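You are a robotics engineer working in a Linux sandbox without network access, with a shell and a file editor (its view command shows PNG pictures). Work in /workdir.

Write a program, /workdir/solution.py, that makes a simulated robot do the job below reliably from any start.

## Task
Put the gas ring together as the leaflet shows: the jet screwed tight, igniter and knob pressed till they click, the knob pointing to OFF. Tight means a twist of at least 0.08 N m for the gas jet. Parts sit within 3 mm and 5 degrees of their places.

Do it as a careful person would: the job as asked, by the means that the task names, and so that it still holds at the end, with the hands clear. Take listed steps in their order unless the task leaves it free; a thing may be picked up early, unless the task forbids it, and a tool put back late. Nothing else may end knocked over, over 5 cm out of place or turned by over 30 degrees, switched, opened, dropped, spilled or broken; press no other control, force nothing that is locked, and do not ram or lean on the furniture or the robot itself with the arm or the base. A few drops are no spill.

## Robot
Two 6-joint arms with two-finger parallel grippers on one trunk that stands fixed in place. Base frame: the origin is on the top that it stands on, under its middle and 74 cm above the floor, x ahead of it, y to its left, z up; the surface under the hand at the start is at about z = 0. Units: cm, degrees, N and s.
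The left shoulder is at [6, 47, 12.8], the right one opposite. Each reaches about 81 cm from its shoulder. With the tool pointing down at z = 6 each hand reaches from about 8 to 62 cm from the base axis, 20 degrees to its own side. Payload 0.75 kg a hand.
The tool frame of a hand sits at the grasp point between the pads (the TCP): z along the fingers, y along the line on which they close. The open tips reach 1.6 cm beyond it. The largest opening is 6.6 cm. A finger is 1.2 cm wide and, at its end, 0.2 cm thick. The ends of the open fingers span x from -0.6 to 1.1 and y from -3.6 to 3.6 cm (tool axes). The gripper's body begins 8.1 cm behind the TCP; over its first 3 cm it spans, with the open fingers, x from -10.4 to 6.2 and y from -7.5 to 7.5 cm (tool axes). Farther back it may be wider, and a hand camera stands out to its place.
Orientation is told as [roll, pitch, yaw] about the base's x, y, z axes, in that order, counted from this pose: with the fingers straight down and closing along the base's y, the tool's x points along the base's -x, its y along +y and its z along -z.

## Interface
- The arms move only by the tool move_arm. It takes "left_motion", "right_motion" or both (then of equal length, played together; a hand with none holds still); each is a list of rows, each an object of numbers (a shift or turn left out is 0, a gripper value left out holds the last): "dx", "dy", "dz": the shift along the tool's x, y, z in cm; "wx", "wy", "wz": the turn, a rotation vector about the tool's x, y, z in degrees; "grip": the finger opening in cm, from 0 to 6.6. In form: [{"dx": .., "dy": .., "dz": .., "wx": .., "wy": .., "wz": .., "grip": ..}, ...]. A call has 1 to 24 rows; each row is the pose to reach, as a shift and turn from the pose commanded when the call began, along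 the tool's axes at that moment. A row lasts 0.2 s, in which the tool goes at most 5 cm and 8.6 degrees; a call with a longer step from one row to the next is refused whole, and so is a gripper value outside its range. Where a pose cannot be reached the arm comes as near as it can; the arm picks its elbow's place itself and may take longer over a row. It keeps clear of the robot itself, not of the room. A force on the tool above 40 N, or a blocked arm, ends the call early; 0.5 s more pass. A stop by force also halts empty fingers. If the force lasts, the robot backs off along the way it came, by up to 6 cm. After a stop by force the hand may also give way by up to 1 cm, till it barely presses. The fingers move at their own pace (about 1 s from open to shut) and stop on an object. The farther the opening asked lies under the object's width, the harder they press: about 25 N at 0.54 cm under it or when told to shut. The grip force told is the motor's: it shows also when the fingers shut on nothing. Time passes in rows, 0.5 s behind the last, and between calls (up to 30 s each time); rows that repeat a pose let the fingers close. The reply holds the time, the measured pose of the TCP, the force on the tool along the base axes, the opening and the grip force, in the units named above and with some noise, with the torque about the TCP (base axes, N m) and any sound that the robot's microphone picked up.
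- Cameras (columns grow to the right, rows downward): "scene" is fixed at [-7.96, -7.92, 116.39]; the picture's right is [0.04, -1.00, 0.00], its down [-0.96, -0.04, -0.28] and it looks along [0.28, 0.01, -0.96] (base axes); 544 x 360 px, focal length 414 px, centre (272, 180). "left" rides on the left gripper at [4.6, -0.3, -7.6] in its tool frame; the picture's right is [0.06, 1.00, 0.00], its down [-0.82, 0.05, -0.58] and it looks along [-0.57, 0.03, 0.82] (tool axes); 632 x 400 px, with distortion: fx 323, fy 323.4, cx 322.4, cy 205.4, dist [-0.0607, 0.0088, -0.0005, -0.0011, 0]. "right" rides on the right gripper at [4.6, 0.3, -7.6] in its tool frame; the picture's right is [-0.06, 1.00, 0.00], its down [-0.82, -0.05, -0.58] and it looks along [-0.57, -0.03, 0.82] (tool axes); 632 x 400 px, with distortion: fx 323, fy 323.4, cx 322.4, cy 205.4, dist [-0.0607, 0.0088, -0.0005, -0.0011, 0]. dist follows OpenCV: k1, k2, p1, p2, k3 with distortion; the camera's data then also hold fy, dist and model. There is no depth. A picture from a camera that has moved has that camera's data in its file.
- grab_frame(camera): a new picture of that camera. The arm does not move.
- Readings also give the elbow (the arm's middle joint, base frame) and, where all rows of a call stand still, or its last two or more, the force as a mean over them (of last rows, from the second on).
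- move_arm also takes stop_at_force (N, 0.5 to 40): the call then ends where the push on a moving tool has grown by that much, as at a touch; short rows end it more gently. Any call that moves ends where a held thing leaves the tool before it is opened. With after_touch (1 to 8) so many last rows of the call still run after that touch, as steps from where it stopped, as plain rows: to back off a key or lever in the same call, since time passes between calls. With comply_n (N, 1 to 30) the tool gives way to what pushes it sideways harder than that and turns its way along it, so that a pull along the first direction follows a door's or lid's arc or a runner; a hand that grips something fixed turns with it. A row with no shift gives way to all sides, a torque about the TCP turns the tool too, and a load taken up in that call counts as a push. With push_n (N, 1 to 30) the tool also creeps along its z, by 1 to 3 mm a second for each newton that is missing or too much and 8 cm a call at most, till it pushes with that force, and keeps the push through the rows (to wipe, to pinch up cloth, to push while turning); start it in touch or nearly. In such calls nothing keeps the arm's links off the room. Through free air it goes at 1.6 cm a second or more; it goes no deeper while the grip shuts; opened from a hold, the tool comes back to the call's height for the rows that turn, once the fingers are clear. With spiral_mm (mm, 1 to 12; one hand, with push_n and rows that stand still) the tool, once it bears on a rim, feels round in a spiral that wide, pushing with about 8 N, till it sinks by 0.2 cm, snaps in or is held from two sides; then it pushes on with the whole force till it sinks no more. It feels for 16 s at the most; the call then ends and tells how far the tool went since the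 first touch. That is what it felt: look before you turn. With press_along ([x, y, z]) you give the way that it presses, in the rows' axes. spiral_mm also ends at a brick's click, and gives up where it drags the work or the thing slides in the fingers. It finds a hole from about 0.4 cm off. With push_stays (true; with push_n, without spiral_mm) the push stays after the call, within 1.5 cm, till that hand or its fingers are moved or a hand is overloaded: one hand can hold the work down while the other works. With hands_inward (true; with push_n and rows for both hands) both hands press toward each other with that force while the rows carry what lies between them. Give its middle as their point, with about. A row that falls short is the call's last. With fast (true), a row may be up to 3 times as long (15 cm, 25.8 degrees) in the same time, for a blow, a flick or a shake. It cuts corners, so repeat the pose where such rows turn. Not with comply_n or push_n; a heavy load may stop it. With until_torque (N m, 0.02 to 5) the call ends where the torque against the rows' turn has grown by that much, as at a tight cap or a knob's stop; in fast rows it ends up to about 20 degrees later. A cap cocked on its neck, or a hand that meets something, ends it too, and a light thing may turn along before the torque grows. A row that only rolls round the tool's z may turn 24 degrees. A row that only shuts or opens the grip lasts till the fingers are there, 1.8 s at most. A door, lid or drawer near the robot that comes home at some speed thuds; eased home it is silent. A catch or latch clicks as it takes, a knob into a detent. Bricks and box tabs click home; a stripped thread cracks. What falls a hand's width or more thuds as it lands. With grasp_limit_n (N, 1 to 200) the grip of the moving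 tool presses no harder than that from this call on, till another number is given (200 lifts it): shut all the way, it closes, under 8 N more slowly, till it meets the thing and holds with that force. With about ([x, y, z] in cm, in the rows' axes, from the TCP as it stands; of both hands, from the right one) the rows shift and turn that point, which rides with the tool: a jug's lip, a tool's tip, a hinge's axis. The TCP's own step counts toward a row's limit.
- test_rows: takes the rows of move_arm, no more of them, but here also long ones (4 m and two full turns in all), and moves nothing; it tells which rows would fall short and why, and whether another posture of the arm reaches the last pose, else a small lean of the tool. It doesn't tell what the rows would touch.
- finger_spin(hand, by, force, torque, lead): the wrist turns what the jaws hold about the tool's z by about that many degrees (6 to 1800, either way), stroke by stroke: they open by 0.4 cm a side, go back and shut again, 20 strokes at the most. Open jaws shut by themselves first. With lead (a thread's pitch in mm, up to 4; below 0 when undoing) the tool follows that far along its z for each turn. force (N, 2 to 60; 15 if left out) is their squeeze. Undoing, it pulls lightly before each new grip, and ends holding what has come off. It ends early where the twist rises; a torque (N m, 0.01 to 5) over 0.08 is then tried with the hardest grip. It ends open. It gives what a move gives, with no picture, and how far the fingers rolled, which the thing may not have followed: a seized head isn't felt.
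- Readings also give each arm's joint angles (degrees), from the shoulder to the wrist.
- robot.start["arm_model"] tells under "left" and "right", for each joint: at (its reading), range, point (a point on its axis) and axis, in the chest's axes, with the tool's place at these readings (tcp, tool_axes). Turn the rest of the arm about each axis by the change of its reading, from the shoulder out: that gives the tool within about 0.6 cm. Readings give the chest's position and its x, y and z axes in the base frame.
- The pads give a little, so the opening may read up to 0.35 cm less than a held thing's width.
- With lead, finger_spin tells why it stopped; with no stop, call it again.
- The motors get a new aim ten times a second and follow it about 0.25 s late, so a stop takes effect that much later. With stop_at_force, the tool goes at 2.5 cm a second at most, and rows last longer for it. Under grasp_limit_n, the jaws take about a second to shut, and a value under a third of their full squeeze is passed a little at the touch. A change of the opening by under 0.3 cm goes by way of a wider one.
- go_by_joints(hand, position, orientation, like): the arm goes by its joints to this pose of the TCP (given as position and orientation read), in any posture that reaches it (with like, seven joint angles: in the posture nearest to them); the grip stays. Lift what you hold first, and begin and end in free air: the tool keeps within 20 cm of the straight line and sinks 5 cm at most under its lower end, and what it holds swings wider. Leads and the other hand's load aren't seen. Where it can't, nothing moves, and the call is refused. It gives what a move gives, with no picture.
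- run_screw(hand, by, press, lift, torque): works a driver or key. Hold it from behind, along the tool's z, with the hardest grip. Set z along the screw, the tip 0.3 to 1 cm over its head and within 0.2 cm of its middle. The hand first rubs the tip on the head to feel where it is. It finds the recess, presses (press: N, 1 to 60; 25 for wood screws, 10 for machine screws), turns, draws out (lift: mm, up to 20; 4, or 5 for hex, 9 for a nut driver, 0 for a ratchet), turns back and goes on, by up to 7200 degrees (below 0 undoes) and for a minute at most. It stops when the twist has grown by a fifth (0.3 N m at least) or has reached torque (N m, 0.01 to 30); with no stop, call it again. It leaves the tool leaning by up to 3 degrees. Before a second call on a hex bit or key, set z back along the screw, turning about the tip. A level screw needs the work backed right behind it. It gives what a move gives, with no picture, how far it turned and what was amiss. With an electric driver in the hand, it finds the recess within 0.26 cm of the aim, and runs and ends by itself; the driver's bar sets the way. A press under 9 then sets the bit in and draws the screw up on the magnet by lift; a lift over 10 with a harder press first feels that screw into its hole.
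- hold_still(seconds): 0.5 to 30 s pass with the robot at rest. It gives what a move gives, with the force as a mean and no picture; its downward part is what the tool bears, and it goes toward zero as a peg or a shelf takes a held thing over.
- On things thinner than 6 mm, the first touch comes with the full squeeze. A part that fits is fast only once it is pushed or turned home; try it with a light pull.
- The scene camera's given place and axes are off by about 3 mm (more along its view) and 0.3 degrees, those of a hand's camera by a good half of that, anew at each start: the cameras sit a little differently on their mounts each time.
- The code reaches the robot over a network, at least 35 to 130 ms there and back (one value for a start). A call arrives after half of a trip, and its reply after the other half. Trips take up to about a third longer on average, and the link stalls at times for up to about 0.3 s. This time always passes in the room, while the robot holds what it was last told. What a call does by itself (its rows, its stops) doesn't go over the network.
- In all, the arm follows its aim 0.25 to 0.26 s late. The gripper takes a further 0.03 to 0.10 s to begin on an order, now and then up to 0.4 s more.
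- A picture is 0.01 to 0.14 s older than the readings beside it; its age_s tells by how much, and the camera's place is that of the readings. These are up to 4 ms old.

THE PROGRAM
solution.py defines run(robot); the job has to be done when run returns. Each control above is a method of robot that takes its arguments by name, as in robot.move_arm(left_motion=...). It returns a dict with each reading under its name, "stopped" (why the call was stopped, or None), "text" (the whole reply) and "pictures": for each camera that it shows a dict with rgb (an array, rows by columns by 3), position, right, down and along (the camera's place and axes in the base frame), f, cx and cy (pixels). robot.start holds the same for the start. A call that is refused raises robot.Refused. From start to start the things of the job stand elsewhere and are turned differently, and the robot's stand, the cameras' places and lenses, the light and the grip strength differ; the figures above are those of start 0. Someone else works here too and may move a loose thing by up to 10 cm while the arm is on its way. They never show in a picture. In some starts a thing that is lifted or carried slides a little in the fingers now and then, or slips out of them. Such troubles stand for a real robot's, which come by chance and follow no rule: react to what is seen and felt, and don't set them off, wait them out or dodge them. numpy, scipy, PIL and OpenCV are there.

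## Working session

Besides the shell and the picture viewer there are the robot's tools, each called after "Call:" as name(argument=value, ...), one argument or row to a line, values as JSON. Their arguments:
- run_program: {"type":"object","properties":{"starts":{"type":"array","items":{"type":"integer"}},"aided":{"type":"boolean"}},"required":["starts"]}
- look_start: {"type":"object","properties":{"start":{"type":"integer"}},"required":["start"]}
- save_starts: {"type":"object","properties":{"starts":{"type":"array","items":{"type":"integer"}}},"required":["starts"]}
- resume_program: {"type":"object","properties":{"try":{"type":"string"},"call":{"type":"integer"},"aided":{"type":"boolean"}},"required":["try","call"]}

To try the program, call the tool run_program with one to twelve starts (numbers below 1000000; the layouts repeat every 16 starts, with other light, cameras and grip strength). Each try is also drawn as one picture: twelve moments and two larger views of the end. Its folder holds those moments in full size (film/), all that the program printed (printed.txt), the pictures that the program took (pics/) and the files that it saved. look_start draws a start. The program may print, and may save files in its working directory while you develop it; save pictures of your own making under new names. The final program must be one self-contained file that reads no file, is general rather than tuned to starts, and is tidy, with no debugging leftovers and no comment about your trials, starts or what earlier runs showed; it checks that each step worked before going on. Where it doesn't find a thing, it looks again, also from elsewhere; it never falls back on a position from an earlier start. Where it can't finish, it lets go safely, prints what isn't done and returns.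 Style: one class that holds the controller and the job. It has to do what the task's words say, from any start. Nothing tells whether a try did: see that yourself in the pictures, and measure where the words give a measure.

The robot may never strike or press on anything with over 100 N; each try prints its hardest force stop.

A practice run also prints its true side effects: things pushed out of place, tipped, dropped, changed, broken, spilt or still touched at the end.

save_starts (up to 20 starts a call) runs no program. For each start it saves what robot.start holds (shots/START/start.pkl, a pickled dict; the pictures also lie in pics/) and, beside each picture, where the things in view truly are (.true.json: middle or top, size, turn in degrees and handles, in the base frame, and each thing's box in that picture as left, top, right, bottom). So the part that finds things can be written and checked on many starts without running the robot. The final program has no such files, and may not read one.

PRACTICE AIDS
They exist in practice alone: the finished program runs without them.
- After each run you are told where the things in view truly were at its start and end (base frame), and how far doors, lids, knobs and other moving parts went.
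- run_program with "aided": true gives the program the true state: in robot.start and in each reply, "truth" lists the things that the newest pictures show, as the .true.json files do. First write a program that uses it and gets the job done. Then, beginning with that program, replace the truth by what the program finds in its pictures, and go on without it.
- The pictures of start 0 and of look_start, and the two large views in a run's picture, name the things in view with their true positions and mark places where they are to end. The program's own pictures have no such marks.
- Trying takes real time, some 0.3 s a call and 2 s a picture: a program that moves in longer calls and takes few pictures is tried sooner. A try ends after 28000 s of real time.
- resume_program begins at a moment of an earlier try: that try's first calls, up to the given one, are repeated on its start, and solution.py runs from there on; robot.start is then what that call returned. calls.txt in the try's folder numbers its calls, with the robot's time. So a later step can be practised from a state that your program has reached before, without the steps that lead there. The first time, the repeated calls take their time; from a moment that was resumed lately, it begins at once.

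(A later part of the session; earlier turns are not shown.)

```bash
cd /workdir; wc -l src/*.py; ls
```

```text
  271 src/a_geom.py
   64 src/b_kin.py
  155 src/c_models.py
  115 src/d_vision.py
  100 src/d_world.py
  157 src/d_xfind.py
  255 src/e_ctrl.py
  183 src/f_plan.py
   69 src/g_see.py
  173 src/g_survey.py
 1542 total
B.pkl
R.pkl
__pycache__
ba0.pkl
ba0.py
baseP.pkl
basefits2.pkl
bound.pkl
dev.py
ds.py
e_sink.py
exp.py
exp2.py
layouts.pkl
lib0.py
lib1.py
mont.py
mount.pkl
pics
runs
shapefit.py
shots
solution.py
src
start0
t1.py
t10.py
t11.py
t12.py
t13.py
t14.py
t15.py
t16.py
t17.py
t18.py
t19.py
t2.py
t20.py
t21.py
t22.py
t23.py
t24.py
t25.py
t26.py
t27.py
t28.py
t29.py
t3.py
t30.py
t31.py
t32.py
t33.py
t34.py
t35.py
t36.py
t37.py
t38.py
t39.py
t4.py
t40.py
t41.py
t42.py
t43.py
t44.py
t5.py
t6.py
t7.py
t8.py
t9.py
v
```

```bash
cd /workdir; cat src/a_geom.py src/b_kin.py src/c_models.py
```

```text
import itertools
import re
from types import SimpleNamespace as Record

import cv2
import numpy as np
from scipy.optimize import least_squares
from scipy.spatial import ConvexHull
from scipy.spatial.distance import cdist
from scipy.spatial.transform import Rotation

# ---------------------------------------------------------------- poses (4 x 4, cm)

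EX, EY, EZ = np.eye(3)
TOOL_DOWN = np.diag([-1.0, 1.0, -1.0])


def unit(v):
    v = np.asarray(v, float)
    return v / np.maximum(np.linalg.norm(v, axis=-1, keepdims=True), 1e-12)


def pose(position=(0, 0, 0), axes=None):
    T = np.eye(4)
    T[:3, 3] = position
    if axes is not None:
        T[:3, :3] = axes
    return T


def rotation(vector):
    """Matrix of a rotation vector given in degrees."""
    return cv2.Rodrigues(np.radians(np.asarray(vector, float)))[0]


def rotation_vector(R):
    return Rotation.from_matrix(R[:3, :3]).as_rotvec(degrees=True)


def turned(axis, degrees):
    return pose(axes=rotation(np.asarray(axis) * degrees))


def on_table(place):
    """The pose of something that stands on the table at (x, y, turn)."""
    return pose((place[0], place[1], 0), rotation(place[2] * EZ))


def inverse(T):
    return pose(-T[:3, :3].T @ T[:3, 3], T[:3, :3].T)


def apply(T, points):
    return np.asarray(points, float) @ T[:3, :3].T + T[:3, 3]


def shifted(T, shift):
    return pose(T[:3, 3] + shift, T[:3, :3])


def nudged(T, step):
    """T shifted by step[:3] and turned about its own origin by step[3:], both along the outer axes."""
    return pose(T[:3, 3] + step[:3], rotation(step[3:]) @ T[:3, :3])


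def difference(A, B):
    """The step that nudges B onto A."""
    return np.r_[A[:3, 3] - B[:3, 3], rotation_vector(A[:3, :3] @ B[:3, :3].T)]


def swing(a, b):
    """Smallest rotation that takes the direction a to b."""
    cross = np.cross(unit(a), unit(b))
    if np.linalg.norm(cross) < 1e-9:
        return np.eye(3) if np.dot(a, b) > 0 else rotation(180 * EX)
    return rotation(unit(cross) * angle_between(a, b))


def angle_between(a, b):
    return float(np.degrees(np.arccos(np.clip(unit(a) @ unit(b), -1, 1))))


def wrap(degrees, period=360):
    return (degrees + period / 2) % period - period / 2


def heading(v):
    return float(np.degrees(np.arctan2(v[1], v[0])))


def tool_axes(roll_pitch_yaw):
    return Rotation.from_euler("xyz", roll_pitch_yaw, degrees=True).as_matrix() @ TOOL_DOWN


# ---------------------------------------------------------------- cameras


def make_view(picture):
    """A picture with its lens and its pose T (x right, y down, z along the view)."""
    axes = np.array([picture["right"], picture["down"], picture["along"]], float).T
    u, _, vt = np.linalg.svd(axes)
    lens = np.array([[picture["f"], 0, picture["cx"]], [0, picture.get("fy", picture["f"]), picture["cy"]], [0, 0, 1.0]])
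    rgb = np.asarray(picture["rgb"])[..., :3].astype(np.float32)
    return Record(T=pose(picture["position"], u @ vt), lens=lens, rgb=rgb, free=np.ones(rgb.shape[:2], np.float32),
                  dist=np.array(picture.get("dist", np.zeros(5)), float), slopes={})


def to_pixels(view, points):
    """Pixels of points given in the camera's frame; points far outside the view are sent off the picture."""
    z = np.maximum(points[..., 2], 1e-3)
    x, y = points[..., 0] / z, points[..., 1] / z
    k1, k2, p1, p2, k3 = view.dist
    r2 = np.minimum(x * x + y * y, 3.0)
    radial = 1 + r2 * (k1 + r2 * (k2 + r2 * k3))
    x, y = x * radial + 2 * p1 * x * y + p2 * (r2 + 2 * x * x), y * radial + p1 * (r2 + 2 * y * y) + 2 * p2 * x * y
    uv = np.stack([view.lens[0, 0] * x + view.lens[0, 2], view.lens[1, 1] * y + view.lens[1, 2]], -1)
    return np.where(((points[..., 2] > 0.5) & (r2 < 3.0))[..., None], uv, -1e4)


def project(view, points):
    return to_pixels(view, apply(inverse(view.T), points))


def camera_rays(view, pixels):
    flat = cv2.undistortPoints(np.asarray(pixels, float).reshape(-1, 1, 2), view.lens, view.dist)[:, 0]
    return unit(np.c_[flat, np.ones(len(flat))])


def on_level(view, pixels, z):
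    """Where the rays through these pixels meet the level z."""
    rays = camera_rays(view, pixels) @ view.T[:3, :3].T
    return view.T[:3, 3] + rays * ((z - view.T[2, 3]) / np.minimum(rays[:, 2], -1e-3))[:, None]


def sample(image, pixels):
    """Bilinear values at pixels (any shape, last axis u, v); zero off the picture."""
    pixels = np.asarray(pixels, np.float32)
    flat = pixels.reshape(-1, 2)
    count = len(flat)
    width = min(max(count, 1), 4096)
    padded = np.zeros((max(-(-count // width), 1) * width, 2), np.float32)
    padded[:count] = flat
    values = cv2.remap(image, padded.reshape(-1, width, 2), None, cv2.INTER_LINEAR)
    return values.reshape(len(padded), -1)[:count].reshape(pixels.shape[:-1] + image.shape[2:])


# ---------------------------------------------------------------- solids


def lathe(colour, profile, at=(0, 0), rims=None, outlined=True):
    """Solid of revolution about a vertical axis; profile runs from the bottom round the outside to the top.
    rims lists the profile's corners that make edges worth matching (all, if left out)."""
    profile = np.array(profile, float)
    rims = [i for i in (range(len(profile)) if rims is None else rims) if profile[i, 0] > 0]
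    at, (radius, top), bottom = np.array([at[0], at[1], 0.0]), profile.max(0), profile[:, 1].min()
    return Record(colour=colour, profile=profile, at=at, rims=rims, outlined=outlined, faces=None,
                  low=at + (-radius, -radius, bottom), high=at + (radius, radius, top))


def block(colour, corners, lines=()):
    """Convex solid round these corners; lines are its edges worth matching."""
    corners = np.array(corners, float)
    planes = np.unique(ConvexHull(corners).equations.round(7), axis=0)
    return Record(colour=colour, profile=None, corners=corners, faces=(planes[:, :3], -planes[:, 3]),
                  lines=np.array(lines, float).reshape(-1, 2, 3), low=corners.min(0), high=corners.max(0))


def prism(colour, outline, low, high, T=np.eye(4)):
    """Block over a convex outline, with all its edges, at the pose T."""
    lines = loop(outline, low) + loop(outline, high) + [((*p, low), (*p, high)) for p in outline]
    return block(colour, apply(T, upright(outline, low, high)), apply(T, lines))


def upright(outline, low, high):
    return [(x, y, z) for z in (low, high) for x, y in outline]


def loop(outline, z):
    return [((*a, z), (*b, z)) for a, b in zip(outline, outline[1:] + outline[:1])]


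def rectangle(x0, x1, y0, y1):
    return [(x0, y0), (x1, y0), (x1, y1), (x0, y1)]


def cast(solids, origin, rays):
    """Distance to the first surface along each ray, and the number of the solid met (-1 for none)."""
    nearest, which = np.full(len(rays), np.inf), np.full(len(rays), -1)
    with np.errstate(all="ignore"):
        for number, solid in enumerate(solids):
            if solid.faces is not None:
                normals, offsets = solid.faces
                speed = rays @ normals.T
                t = (offsets - normals @ origin) / speed
                enter, leave = np.where(speed < 0, t, -np.inf).max(1), np.where(speed > 0, t, np.inf).min(1)
                t = np.where((enter < leave) & (enter > 0), enter, np.inf)
            else:
                (r0, z0), (r1, z1) = solid.profile.T, np.roll(solid.profile, -1, 0).T
                z1 = np.where(np.abs(z1 - z0) < 1e-3, z0 + 1e-3, z1)
                slope, o = (r1 - r0) / (z1 - z0), origin - solid.at
                start, growth = r0 + slope * (o[2] - z0), rays[:, 2:] * slope
                a = np.sum(rays[:, :2] ** 2, 1)[:, None] - growth ** 2
                b = (rays[:, :2] @ o[:2])[:, None] - start * growth
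                root = np.sqrt(b * b - a * (o[:2] @ o[:2] - start ** 2))
                t = np.stack([(-b - root) / a, (-b + root) / a])
                share = (o[2] + t * rays[:, 2:] - z0) / (z1 - z0)
                t = np.where((share >= 0) & (share <= 1) & (t > 0) & (r0 + r1 > 0), t, np.inf).min((0, 2))
            which = np.where(t < nearest, number, which)
            nearest = np.minimum(t, nearest)
    return nearest, which


def first_hit(things, eye, rays):
    """Distance along each ray to the first of these things (solids, pose)."""
    return np.min([cast(solids, apply(inverse(T), eye), rays @ T[:3, :3])[0] for solids, T in things], 0)


def edge_candidates(solids, eye, spacing):
    """Points and directions along all creases and outlines of the solids, as seen from eye."""
    points, tangents, lines = [], [], []
    for solid in solids:
        if solid.faces is not None:
            lines += list(solid.lines)
            continue
        for r, z in solid.profile[solid.rims]:
            a = np.linspace(0, 2 * np.pi, int(np.clip(2 * np.pi * r / spacing, 12, 90)), endpoint=False)
            points.append(solid.at + np.c_[r * np.cos(a), r * np.sin(a), np.full(len(a), z)])
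            tangents.append(np.c_[-np.sin(a), np.cos(a), np.zeros(len(a))])
        o = eye - solid.at
        for (r0, z0), (r1, z1) in zip(solid.profile, np.roll(solid.profile, -1, 0)):
            if solid.outlined and z1 - z0 > 0.25 and r0 + r1 > 0:
                cosine = (r0 + (r1 - r0) / (z1 - z0) * (o[2] - z0)) / max(np.hypot(o[0], o[1]), 1e-6)
                if abs(cosine) < 1:
                    for a in np.arctan2(o[1], o[0]) + np.array([1, -1]) * np.arccos(cosine):
                        way = np.array([np.cos(a), np.sin(a), 0])
                        lines.append((solid.at + r0 * way + z0 * EZ, solid.at + r1 * way + z1 * EZ))
    for a, b in lines:
        count = int(np.clip(np.linalg.norm(b - a) / spacing, 1, 30))
        points.append(a + np.outer((np.arange(count) + 0.5) / count, b - a))
        tangents.append(np.tile(unit(b - a), (count, 1)))
    return np.vstack(points), np.vstack(tangents)


def visible_edges(solids, view, in_camera, spacing=4.0, hiders=()):
    """Edge points of a thing (pose in_camera) that the view shows, with the picture's normal at each and the
    colours on its two sides ("" for background). hiders are (solids, pose in the camera) of things in the way."""
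    back = inverse(in_camera)
    eye = back[:3, 3]
    pixel = max(np.linalg.norm(eye), 6.0) / view.lens[0, 0]
    points, tangents = edge_candidates(solids, eye, spacing * pixel)
    uv = to_pixels(view, apply(in_camera, points))
    along = to_pixels(view, apply(in_camera, points + 0.01 * tangents)) - uv
    keep = (sample(view.free, uv) > 0.99) & (np.linalg.norm(along, axis=1) > 0.002 / pixel)
    points, uv, along = points[keep], uv[keep], unit(along[keep])
    normals = np.c_[along[:, 1], -along[:, 0]]
    if not len(points):
        return Record(points=points, normals=normals, behind=np.array([], str), ahead=np.array([], str), open=np.zeros(0, bool))
    rays = camera_rays(view, np.vstack([uv + step * normals for step in (-0.15, 0.15, -1.2, 1.2)]))
    depth, which = (v.reshape(4, -1) for v in cast(solids, eye, rays @ back[:3, :3].T))
    distance = np.linalg.norm(points - eye, axis=1)
    keep = depth[:2].min(0) > distance - 0.25 - 4 * pixel
    keep &= np.abs(depth[:2] - distance).min(0) < 0.35 + 4 * pixel
    for other, where in hiders:
        frame = inverse(where)
        for side in rays.reshape(4, -1, 3)[2:]:
            keep &= cast(other, frame[:3, 3], side @ frame[:3, :3].T)[0] > distance
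    colours = np.array([solid.colour for solid in solids] + [""])[which[2:]]
    with np.errstate(invalid="ignore"):
        step = ~(np.abs(depth[0] - depth[1]) < 0.3)
    return Record(points=points[keep], normals=normals[keep], behind=colours[0, keep], ahead=colours[1, keep],
                  open=step[keep])


# ---------------------------------------------------------------- the arms

HANDS = ("left", "right")
SIDE = {"left": 1.0, "right": -1.0}
OTHER = {"left": "right", "right": "left"}
HOVER = 4.0
WIDE = 6.6
PARKED = (35, 41, 22)
UPPER_ARM, FOREARM, HAND_LENGTH = np.array([6.0, 0.0, 30.0]), 30.0, 19.97
JOINT_LOW = np.array([-175.0, -104, 2, -175, -105, -175])
JOINT_HIGH = np.array([175.0, 70, 178, 175, 126, 175])


def shoulder(hand):
    return np.array([6.0, 47.0 * SIDE[hand], 12.8])


def arm_frames(hand, q):
    """Frames of the upper arm, the forearm, the rolled forearm, the wrist and the tool at the six joint angles q."""
    s = -SIDE[hand]
    upper = pose(shoulder(hand)) @ turned(EZ, s * q[0]) @ turned(EY, q[1])
    fore = upper @ pose(UPPER_ARM) @ turned(EY, q[2])
    rolled = fore @ pose(FOREARM * EZ) @ turned(EZ, s * q[3])
    wrist = rolled @ turned(EY, q[4])
    return upper, fore, rolled, wrist, wrist @ turned(EZ, s * q[5]) @ pose(HAND_LENGTH * EZ)


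def forward(hand, q):
    return arm_frames(hand, q)[-1]


def joints_for(hand, T):
    """Joint angles (elbow up, wrist not flipped) for a tool pose, or None beyond the arm's length."""
    s = -SIDE[hand]
    w = T[:3, 3] - HAND_LENGTH * T[:3, 2] - shoulder(hand)
    upper, span = np.linalg.norm(UPPER_ARM), np.linalg.norm(w)
    if not 2 < span < upper + FOREARM - 0.05:
        return None
    crank = np.degrees(np.arctan2(UPPER_ARM[0], UPPER_ARM[2]))
    at_shoulder = np.degrees(np.arccos((span ** 2 + upper ** 2 - FOREARM ** 2) / (2 * span * upper)))
    bend = np.degrees(np.arccos((span ** 2 - upper ** 2 - FOREARM ** 2) / (2 * upper * FOREARM)))
    q1, q2, q3 = heading(w), heading([w[2], np.hypot(w[0], w[1])]) - at_shoulder - crank, bend + crank
    M = (rotation(q1 * EZ) @ rotation((q2 + q3) * EY)).T @ T[:3, :3]
    q5 = np.degrees(np.arccos(np.clip(M[2, 2], -1, 1)))
    return np.array([s * q1, q2, q3, s * heading(M[:2, 2]), q5, s * heading([-M[2, 0], M[2, 1]])])


def friction_band(hand, q):
    """Middle and half width of the band in which each joint rests beside its command (degrees):
    gravity pulls it off, and friction grows with that load."""
    upper, fore, rolled, wrist, tool = arm_frames(hand, q)
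    outward, hang = np.cross(upper[:3, 1], EZ), np.cross(EZ, tool[:3, 2] - 0.25 * tool[:3, 0])
    elbow = 0.55 * fore[:3, 2] @ outward + 0.25 * tool[:3, 2] @ outward
    sag = np.array([0, 0.9 * np.sin(np.radians(q[1] + 11.3)) + 0.8 * elbow, elbow,
                    -0.55 * SIDE[hand] * hang @ rolled[:3, 2], 0.55 * hang @ wrist[:3, 1], 0])
    return sag, np.array([0.18, 0.25, 0.2, 0.18, 0.17, 0.2]) + 0.5 * np.abs(sag)


def jacobian(hand, q, point=(0, 0, 0)):
    """The step (cm, degrees) of a point of the tool for one degree of each joint."""
    T = forward(hand, q) @ pose(point)
    return np.array([difference(forward(hand, q + d) @ pose(point), T) for d in 0.01 * np.eye(6)]).T / 0.01


# ---------------------------------------------------------------- shapes of the hand and of the parts (cm)

CAMERA_MOUNT = {"left": pose((4.67, -0.27, -7.62), rotation((-28.12, -26.45, 83.61))),
                "right": pose((4.65, 0.27, -7.60), rotation((-26.90, -28.55, 90.18)))}


def finger_solids(width, knuckles=False):
    solids = []
    for side in (1, -1):
        c = np.array([(0.85, -0.01, 1.6), (-0.146, -0.01, 1.6), (0.85, 0.15, 1.6), (-0.146, 0.15, 1.6),
                      (-3.106, 0.82, -6.5), (1.946, 2.684, -4.0), (-3.1, 2.7, -6.5), (1.9, 0.6, -4.0)])
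        c = (c + (0, width / 2, 0)) * (1, side, 1)
        solids.append(block("black", c, [c[[0, 1]], c[[0, 2]], (c[1], (c[1] + 3 * c[4]) / 4), (c[2], (2 * c[2] + 3 * c[5]) / 5)]))
        if knuckles:
            corners = [(x, side * (width / 2 + y), z) for x, z, inner in ((2.5, -4.3, 0.4), (3.3, -5.4, 0.4), (3.3, -7.5, 0.6),
                                                                           (-3.1, -6.4, 0.81), (-3.1, -7.5, 0.9), (1.5, -3.6, 0.55))
                       for y in (inner, 4.2)]
            solids.append(block("black", corners, []))
    return solids


# The base's frame: on the table under the middle of the well, x away from the knob.
DECK, WELL_FLOOR, STUB_TOP, SOCKET_TOP, SPINDLE_TOP = 6.0, 4.57, 6.28, 5.36, 7.5
SOCKET_X, SPINDLE_X, FOOT = -3.69, -12.5, 8.2
BASE_OUTLINE = rectangle(-15.5, 10.5, -11.5, 11.5)


def base_solids():
    def arc(x, y, start):
        return [(x + 1.12 * np.cos(a), y + 1.12 * np.sin(a)) for a in np.radians(start + np.arange(0, 91, 30))]

    back, front = arc(9.29, -10.33, 270) + arc(9.29, 10.33, 0), arc(-14.36, 10.33, 90) + arc(-14.36, -10.33, 180)
    mark = rectangle(-10.41, -9.86, -0.12, 0.12)
    decks = (back + [(7.2, 11.45), (7.2, -11.45)], front + [(-7.2, 11.45), (-7.2, -11.45)],
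             rectangle(-7.2, 7.2, 7.2, 11.45), rectangle(-7.2, 7.2, -11.45, -7.2))
    return [
        block("white", upright(back + front, 0, WELL_FLOOR), loop(back + front, DECK)),
        lathe("white", [(7.09, WELL_FLOOR), (10.2, WELL_FLOOR), (10.2, DECK), (7.08, DECK)], rims=[0, 3], outlined=False),
        *(block("white", upright(deck, WELL_FLOOR, DECK), []) for deck in decks),
        lathe("steel", [(0, WELL_FLOOR), (1.09, WELL_FLOOR), (1.09, 5.47), (0, 5.47)]),
        lathe("brass", [(0, 5.47), (0.37, 5.47), (0.37, 6.2), (0.29, STUB_TOP), (0, STUB_TOP)]),
        lathe("brass", [(0.38, WELL_FLOOR), (0.585, WELL_FLOOR), (0.585, SOCKET_TOP), (0.38, SOCKET_TOP)], (SOCKET_X, 0), [0, 1, 2]),
        lathe("brass", [(0, DECK), (0.81, DECK), (0.81, 6.06), (0.295, 6.06), (0.295, 7.44), (0.175, 7.56), (0, 7.56)],
              (SPINDLE_X, 0), [1, 2, 4, 5]),
        block("red", upright(mark, DECK, DECK + 0.002), loop(mark, DECK + 0.002)),
        *(lathe("black", [(0.626, DECK), (0.993, DECK), (0.993, 6.5), (0.626, 6.5)], (x, y))
          for x in (FOOT, -FOOT) for y in (FOOT, -FOOT))]


BASE = base_solids()


def support_solids():
    fin = [(8.57, 1.92), (8.57, 3.8), (8.0, 4.48), (3.8, 4.48), (3.8, 4.0), (6.2, 1.92)]
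    solids = []
    for T in (turned(EZ, quarter) for quarter in (0, 90, 180, 270)):
        solids += [prism("black", rectangle(7.8, 8.58, -8.58, 8.58), 1.76, 2.53, T),
                   prism("black", fin, -0.28, 0.28, T @ turned(EX, 90)),
                   lathe("black", [(0, 0), (0.52, 0), (0.52, 1.76), (0, 1.76)], apply(T, (FOOT, FOOT, 0))[:2], [1])]
    return solids


def spot(colour, radius, z, at=(0, 0)):
    return lathe(colour, [(0, z), (radius, z), (radius, z + 0.002), (0, z + 0.002)], at, [2])


POINTER = rectangle(0.3, 1.66, -0.137, 0.137)
SHAPES = {
    "gas jet": [lathe("brass", [(0, 0), (0.83, 0), (0.83, 1.22), (0.62, 1.22), (0.3, 1.66), (0, 1.66)], rims=[1, 2, 4]),
                lathe("black", [(0, -0.002), (0.38, -0.002), (0.38, 0), (0, 0)], rims=[1])],
    "drip bowl": [lathe("black", [(1.7, 0), (5.85, 0), (6.9, 1.5), (7.59, 1.5), (7.59, 1.63), (6.74, 1.63), (5.71, 0.13),
                                  (1.9, 0.13), (1.9, 1.6), (1.7, 1.6)], rims=[3, 4, 5, 6, 8]),
                  spot("hole", 0.8, 0.13, (SOCKET_X, 0))],
    "igniter": [lathe("white", [(0, 0.7), (0.5, 0.7), (0.5, 2.75), (0.4, 2.85), (0, 2.85)], rims=[1, 2]),
                lathe("steel", [(0, 0), (0.31, 0), (0.31, 0.7), (0, 0.7)], rims=[1]),
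                lathe("steel", [(0, 2.85), (0.105, 2.85), (0.105, 3.36), (0, 3.36)], rims=[2])],
    "burner body": [lathe("steel", [(1.16, 0), (1.6, 0), (1.6, 2.21), (3.0, 2.21), (3.0, 2.79), (2.3, 2.79), (2.3, 3.2),
                                    (2.02, 3.38), (2.02, 2.79), (1.16, 2.79)])],
    "flame crown": [lathe("brass", [(2.425, 0), (3.0, 0), (3.0, 1.22), (2.425, 1.22)])],
    "burner cover": [lathe("black", [(0, 0), (2.3, 0), (2.3, 0.65), (2.985, 0.65), (2.985, 1.17), (2.7, 1.4), (0, 1.4)], rims=[1, 3, 4])],
    "pan support": support_solids(),
    "control knob": [lathe("black", [(0, 0), (1.885, 0), (1.885, 0.46), (1.76, 0.66), (0, 0.66)], rims=[1, 2]),
                     lathe("black", [(0, 0.66), (0.7, 0.66), (0.7, 1.55), (0, 1.55)], rims=[], outlined=False),
                     prism("black", rectangle(-1.73, 1.73, -0.445, 0.445), 0.66, 2.3),
                     block("white", upright(POINTER, 2.3, 2.302), loop(POINTER, 2.302))]}


def hold(point, width, opening, yaws=range(0, 360, 15), tilts=range(-70, 71, 5), pad=(0.35, 1.05), cost=0.0):
    """A way to grip a part: the point of it between the pads, its width there, how far the fingers open, the tool's turns
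    and tilts on the part, and the tool's x and z at that point. tools are the tool's poses in the part's frame."""
    angles, pad = list(itertools.product(yaws, tilts)), np.array([pad[0], 0, pad[1]])
    tools = np.array([pose(point, rotation(yaw * EZ) @ rotation(tilt * EY) @ TOOL_DOWN) @ pose(-pad) for yaw, tilt in angles])
    return Record(width=width, opening=opening, angles=angles, tools=tools, pad=pad, cost=cost)


ANY_TURN, ANY_TILT = range(0, 360, 15), range(-175, 181, 5)
SPINNING = hold((0, 0, 0.8), 1.66, 3.4, tilts=(0,), pad=(0, 1.05))
# In the leaflet's order. seat: the part's place in the base's frame; turns: the turns about its axis that it may have there;
# entry: how far above its seat the part first meets something.
PARTS = {
    "gas jet": Record(seat=(0, 0, 5.62), turns=ANY_TURN, entry=0.7,
                      holds=[SPINNING, hold((0, 0, 0.8), 1.66, 3.4, tilts=ANY_TILT, cost=0.7),
                             hold((0, 0, 0.7), 1.66, 3.4, tilts=ANY_TILT, pad=(0.35, 1.25), cost=1.2)]),
    "drip bowl": Record(seat=(0, 0, WELL_FLOOR), turns=(0,), entry=1.45, holds=[hold((0, 0, 1.15), 4.0, 5.6)]),
    "igniter": Record(seat=(SOCKET_X, 0, SOCKET_TOP - 0.7), turns=ANY_TURN, entry=0.7,
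                      holds=[hold((0, 0, 2.2), 1.0, 2.8), hold((0, 0, 2.1), 1.0, 2.8, pad=(0.35, 1.42), cost=0.5)]),
    "burner body": Record(seat=(0, 0, WELL_FLOOR), turns=ANY_TURN, entry=1.6, holds=[hold((0, 0, 2.7), 6.0, 6.6)]),
    "flame crown": Record(seat=(0, 0, 7.43), turns=ANY_TURN, entry=0.6, holds=[hold((0, 0, 0.9), 6.0, 6.6)]),
    "burner cover": Record(seat=(0, 0, 8.05), turns=ANY_TURN, entry=0.65, holds=[hold((0, 0, 1.1), 5.97, 6.6)]),
    "pan support": Record(seat=(0, 0, DECK), turns=(0, 90, 180, 270), entry=0.5,
                          holds=[hold(apply(turned(EZ, a), (6.2, 0, 3.55)), 4.77, 6.2, (a + 90, a + 270), range(-15, 16, 5))
                                 for a in (0, 90, 180, 270)]),
    "control knob": Record(seat=(SPINDLE_X, 0, 6.2), turns=(0,), entry=1.35,
                           holds=[hold((0, 0, 1.4), 1.4, 3.2, (0, 180), range(-30, 31, 5)),
                                  hold((0, 0, 1.55), 1.4, 3.2, (0, 180), (-50, -45, -40, -35, 35, 40, 45, 50), cost=1.0),
                                  hold((0, 0, 1.6), 3.46, 5.2, (90, 270), range(-30, 31, 5), cost=3.0)])}


def skin(solids, spacing):
    """Points all over the solids of revolution, and along the edges of the blocks."""
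    def along(a, b):
        return np.linspace(a, b, int(np.linalg.norm(b - a) / spacing) + 2)

    points = []
    for solid in solids:
        if solid.faces is not None:
            points += [along(a, b) for a, b in solid.lines]
            continue
        for r, z in np.vstack([along(a, b)[1:] for a, b in zip(solid.profile, np.roll(solid.profile, -1, 0))]):
            a = np.linspace(0, 2 * np.pi, int(2 * np.pi * r / spacing) + 1, endpoint=False)
            points.append(solid.at + np.c_[r * np.cos(a), r * np.sin(a), np.full(len(a), z)])
    return np.vstack(points)


JET, BOWL, IGNITER, BODY, CROWN, COVER, SUPPORT, KNOB = PARTS
for _name, _part in PARTS.items():
    _part.solids = SHAPES[_name]
    _part.height = max(solid.high[2] for solid in _part.solids)
    _part.radius = max(solid.high[0] for solid in _part.solids)
    _part.middle = _part.height / 2 * EZ
    _part.round = len(_part.turns) > 4
    _part.skin = skin(_part.solids, 0.08 + 0.04 * _part.radius)
    _part.spheres = np.insert(skin(_part.solids, 0.5 + 0.2 * _part.radius), 3, 0.1, axis=1)

# The tilts at which each part can rest.
RESTS = {"gas jet": (0, 90, 143, 180), "drip bowl": (0,), "igniter": (0, 90), "burner body": (0, 57, 180), "flame crown": (0,),
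         "burner cover": (0,), "pan support": (0,), "control knob": (0,)}
# The tilts at which a fallen part may be set down on its way back to upright, the best first.
DETOURS = {JET: (0, 20, 90), IGNITER: (0, 90), BODY: (0, 57)}
# What tells how a part is turned: bright points on it, and dark ones beside them.
MARKS = {"drip bowl": ([(SOCKET_X + x, y, 0.13) for x, y in rectangle(-0.35, 0.35, -0.35, 0.35)],
                       [(SOCKET_X + x, y, 0.13) for x, y in rectangle(-0.5, 0.5, -1.2, 1.2)]),
         "control knob": ([(x, 0, 2.3) for x in (0.6, 0.9, 1.2, 1.5)], [(-x, 0, 2.3) for x in (0.6, 0.9, 1.2, 1.5)])}
```

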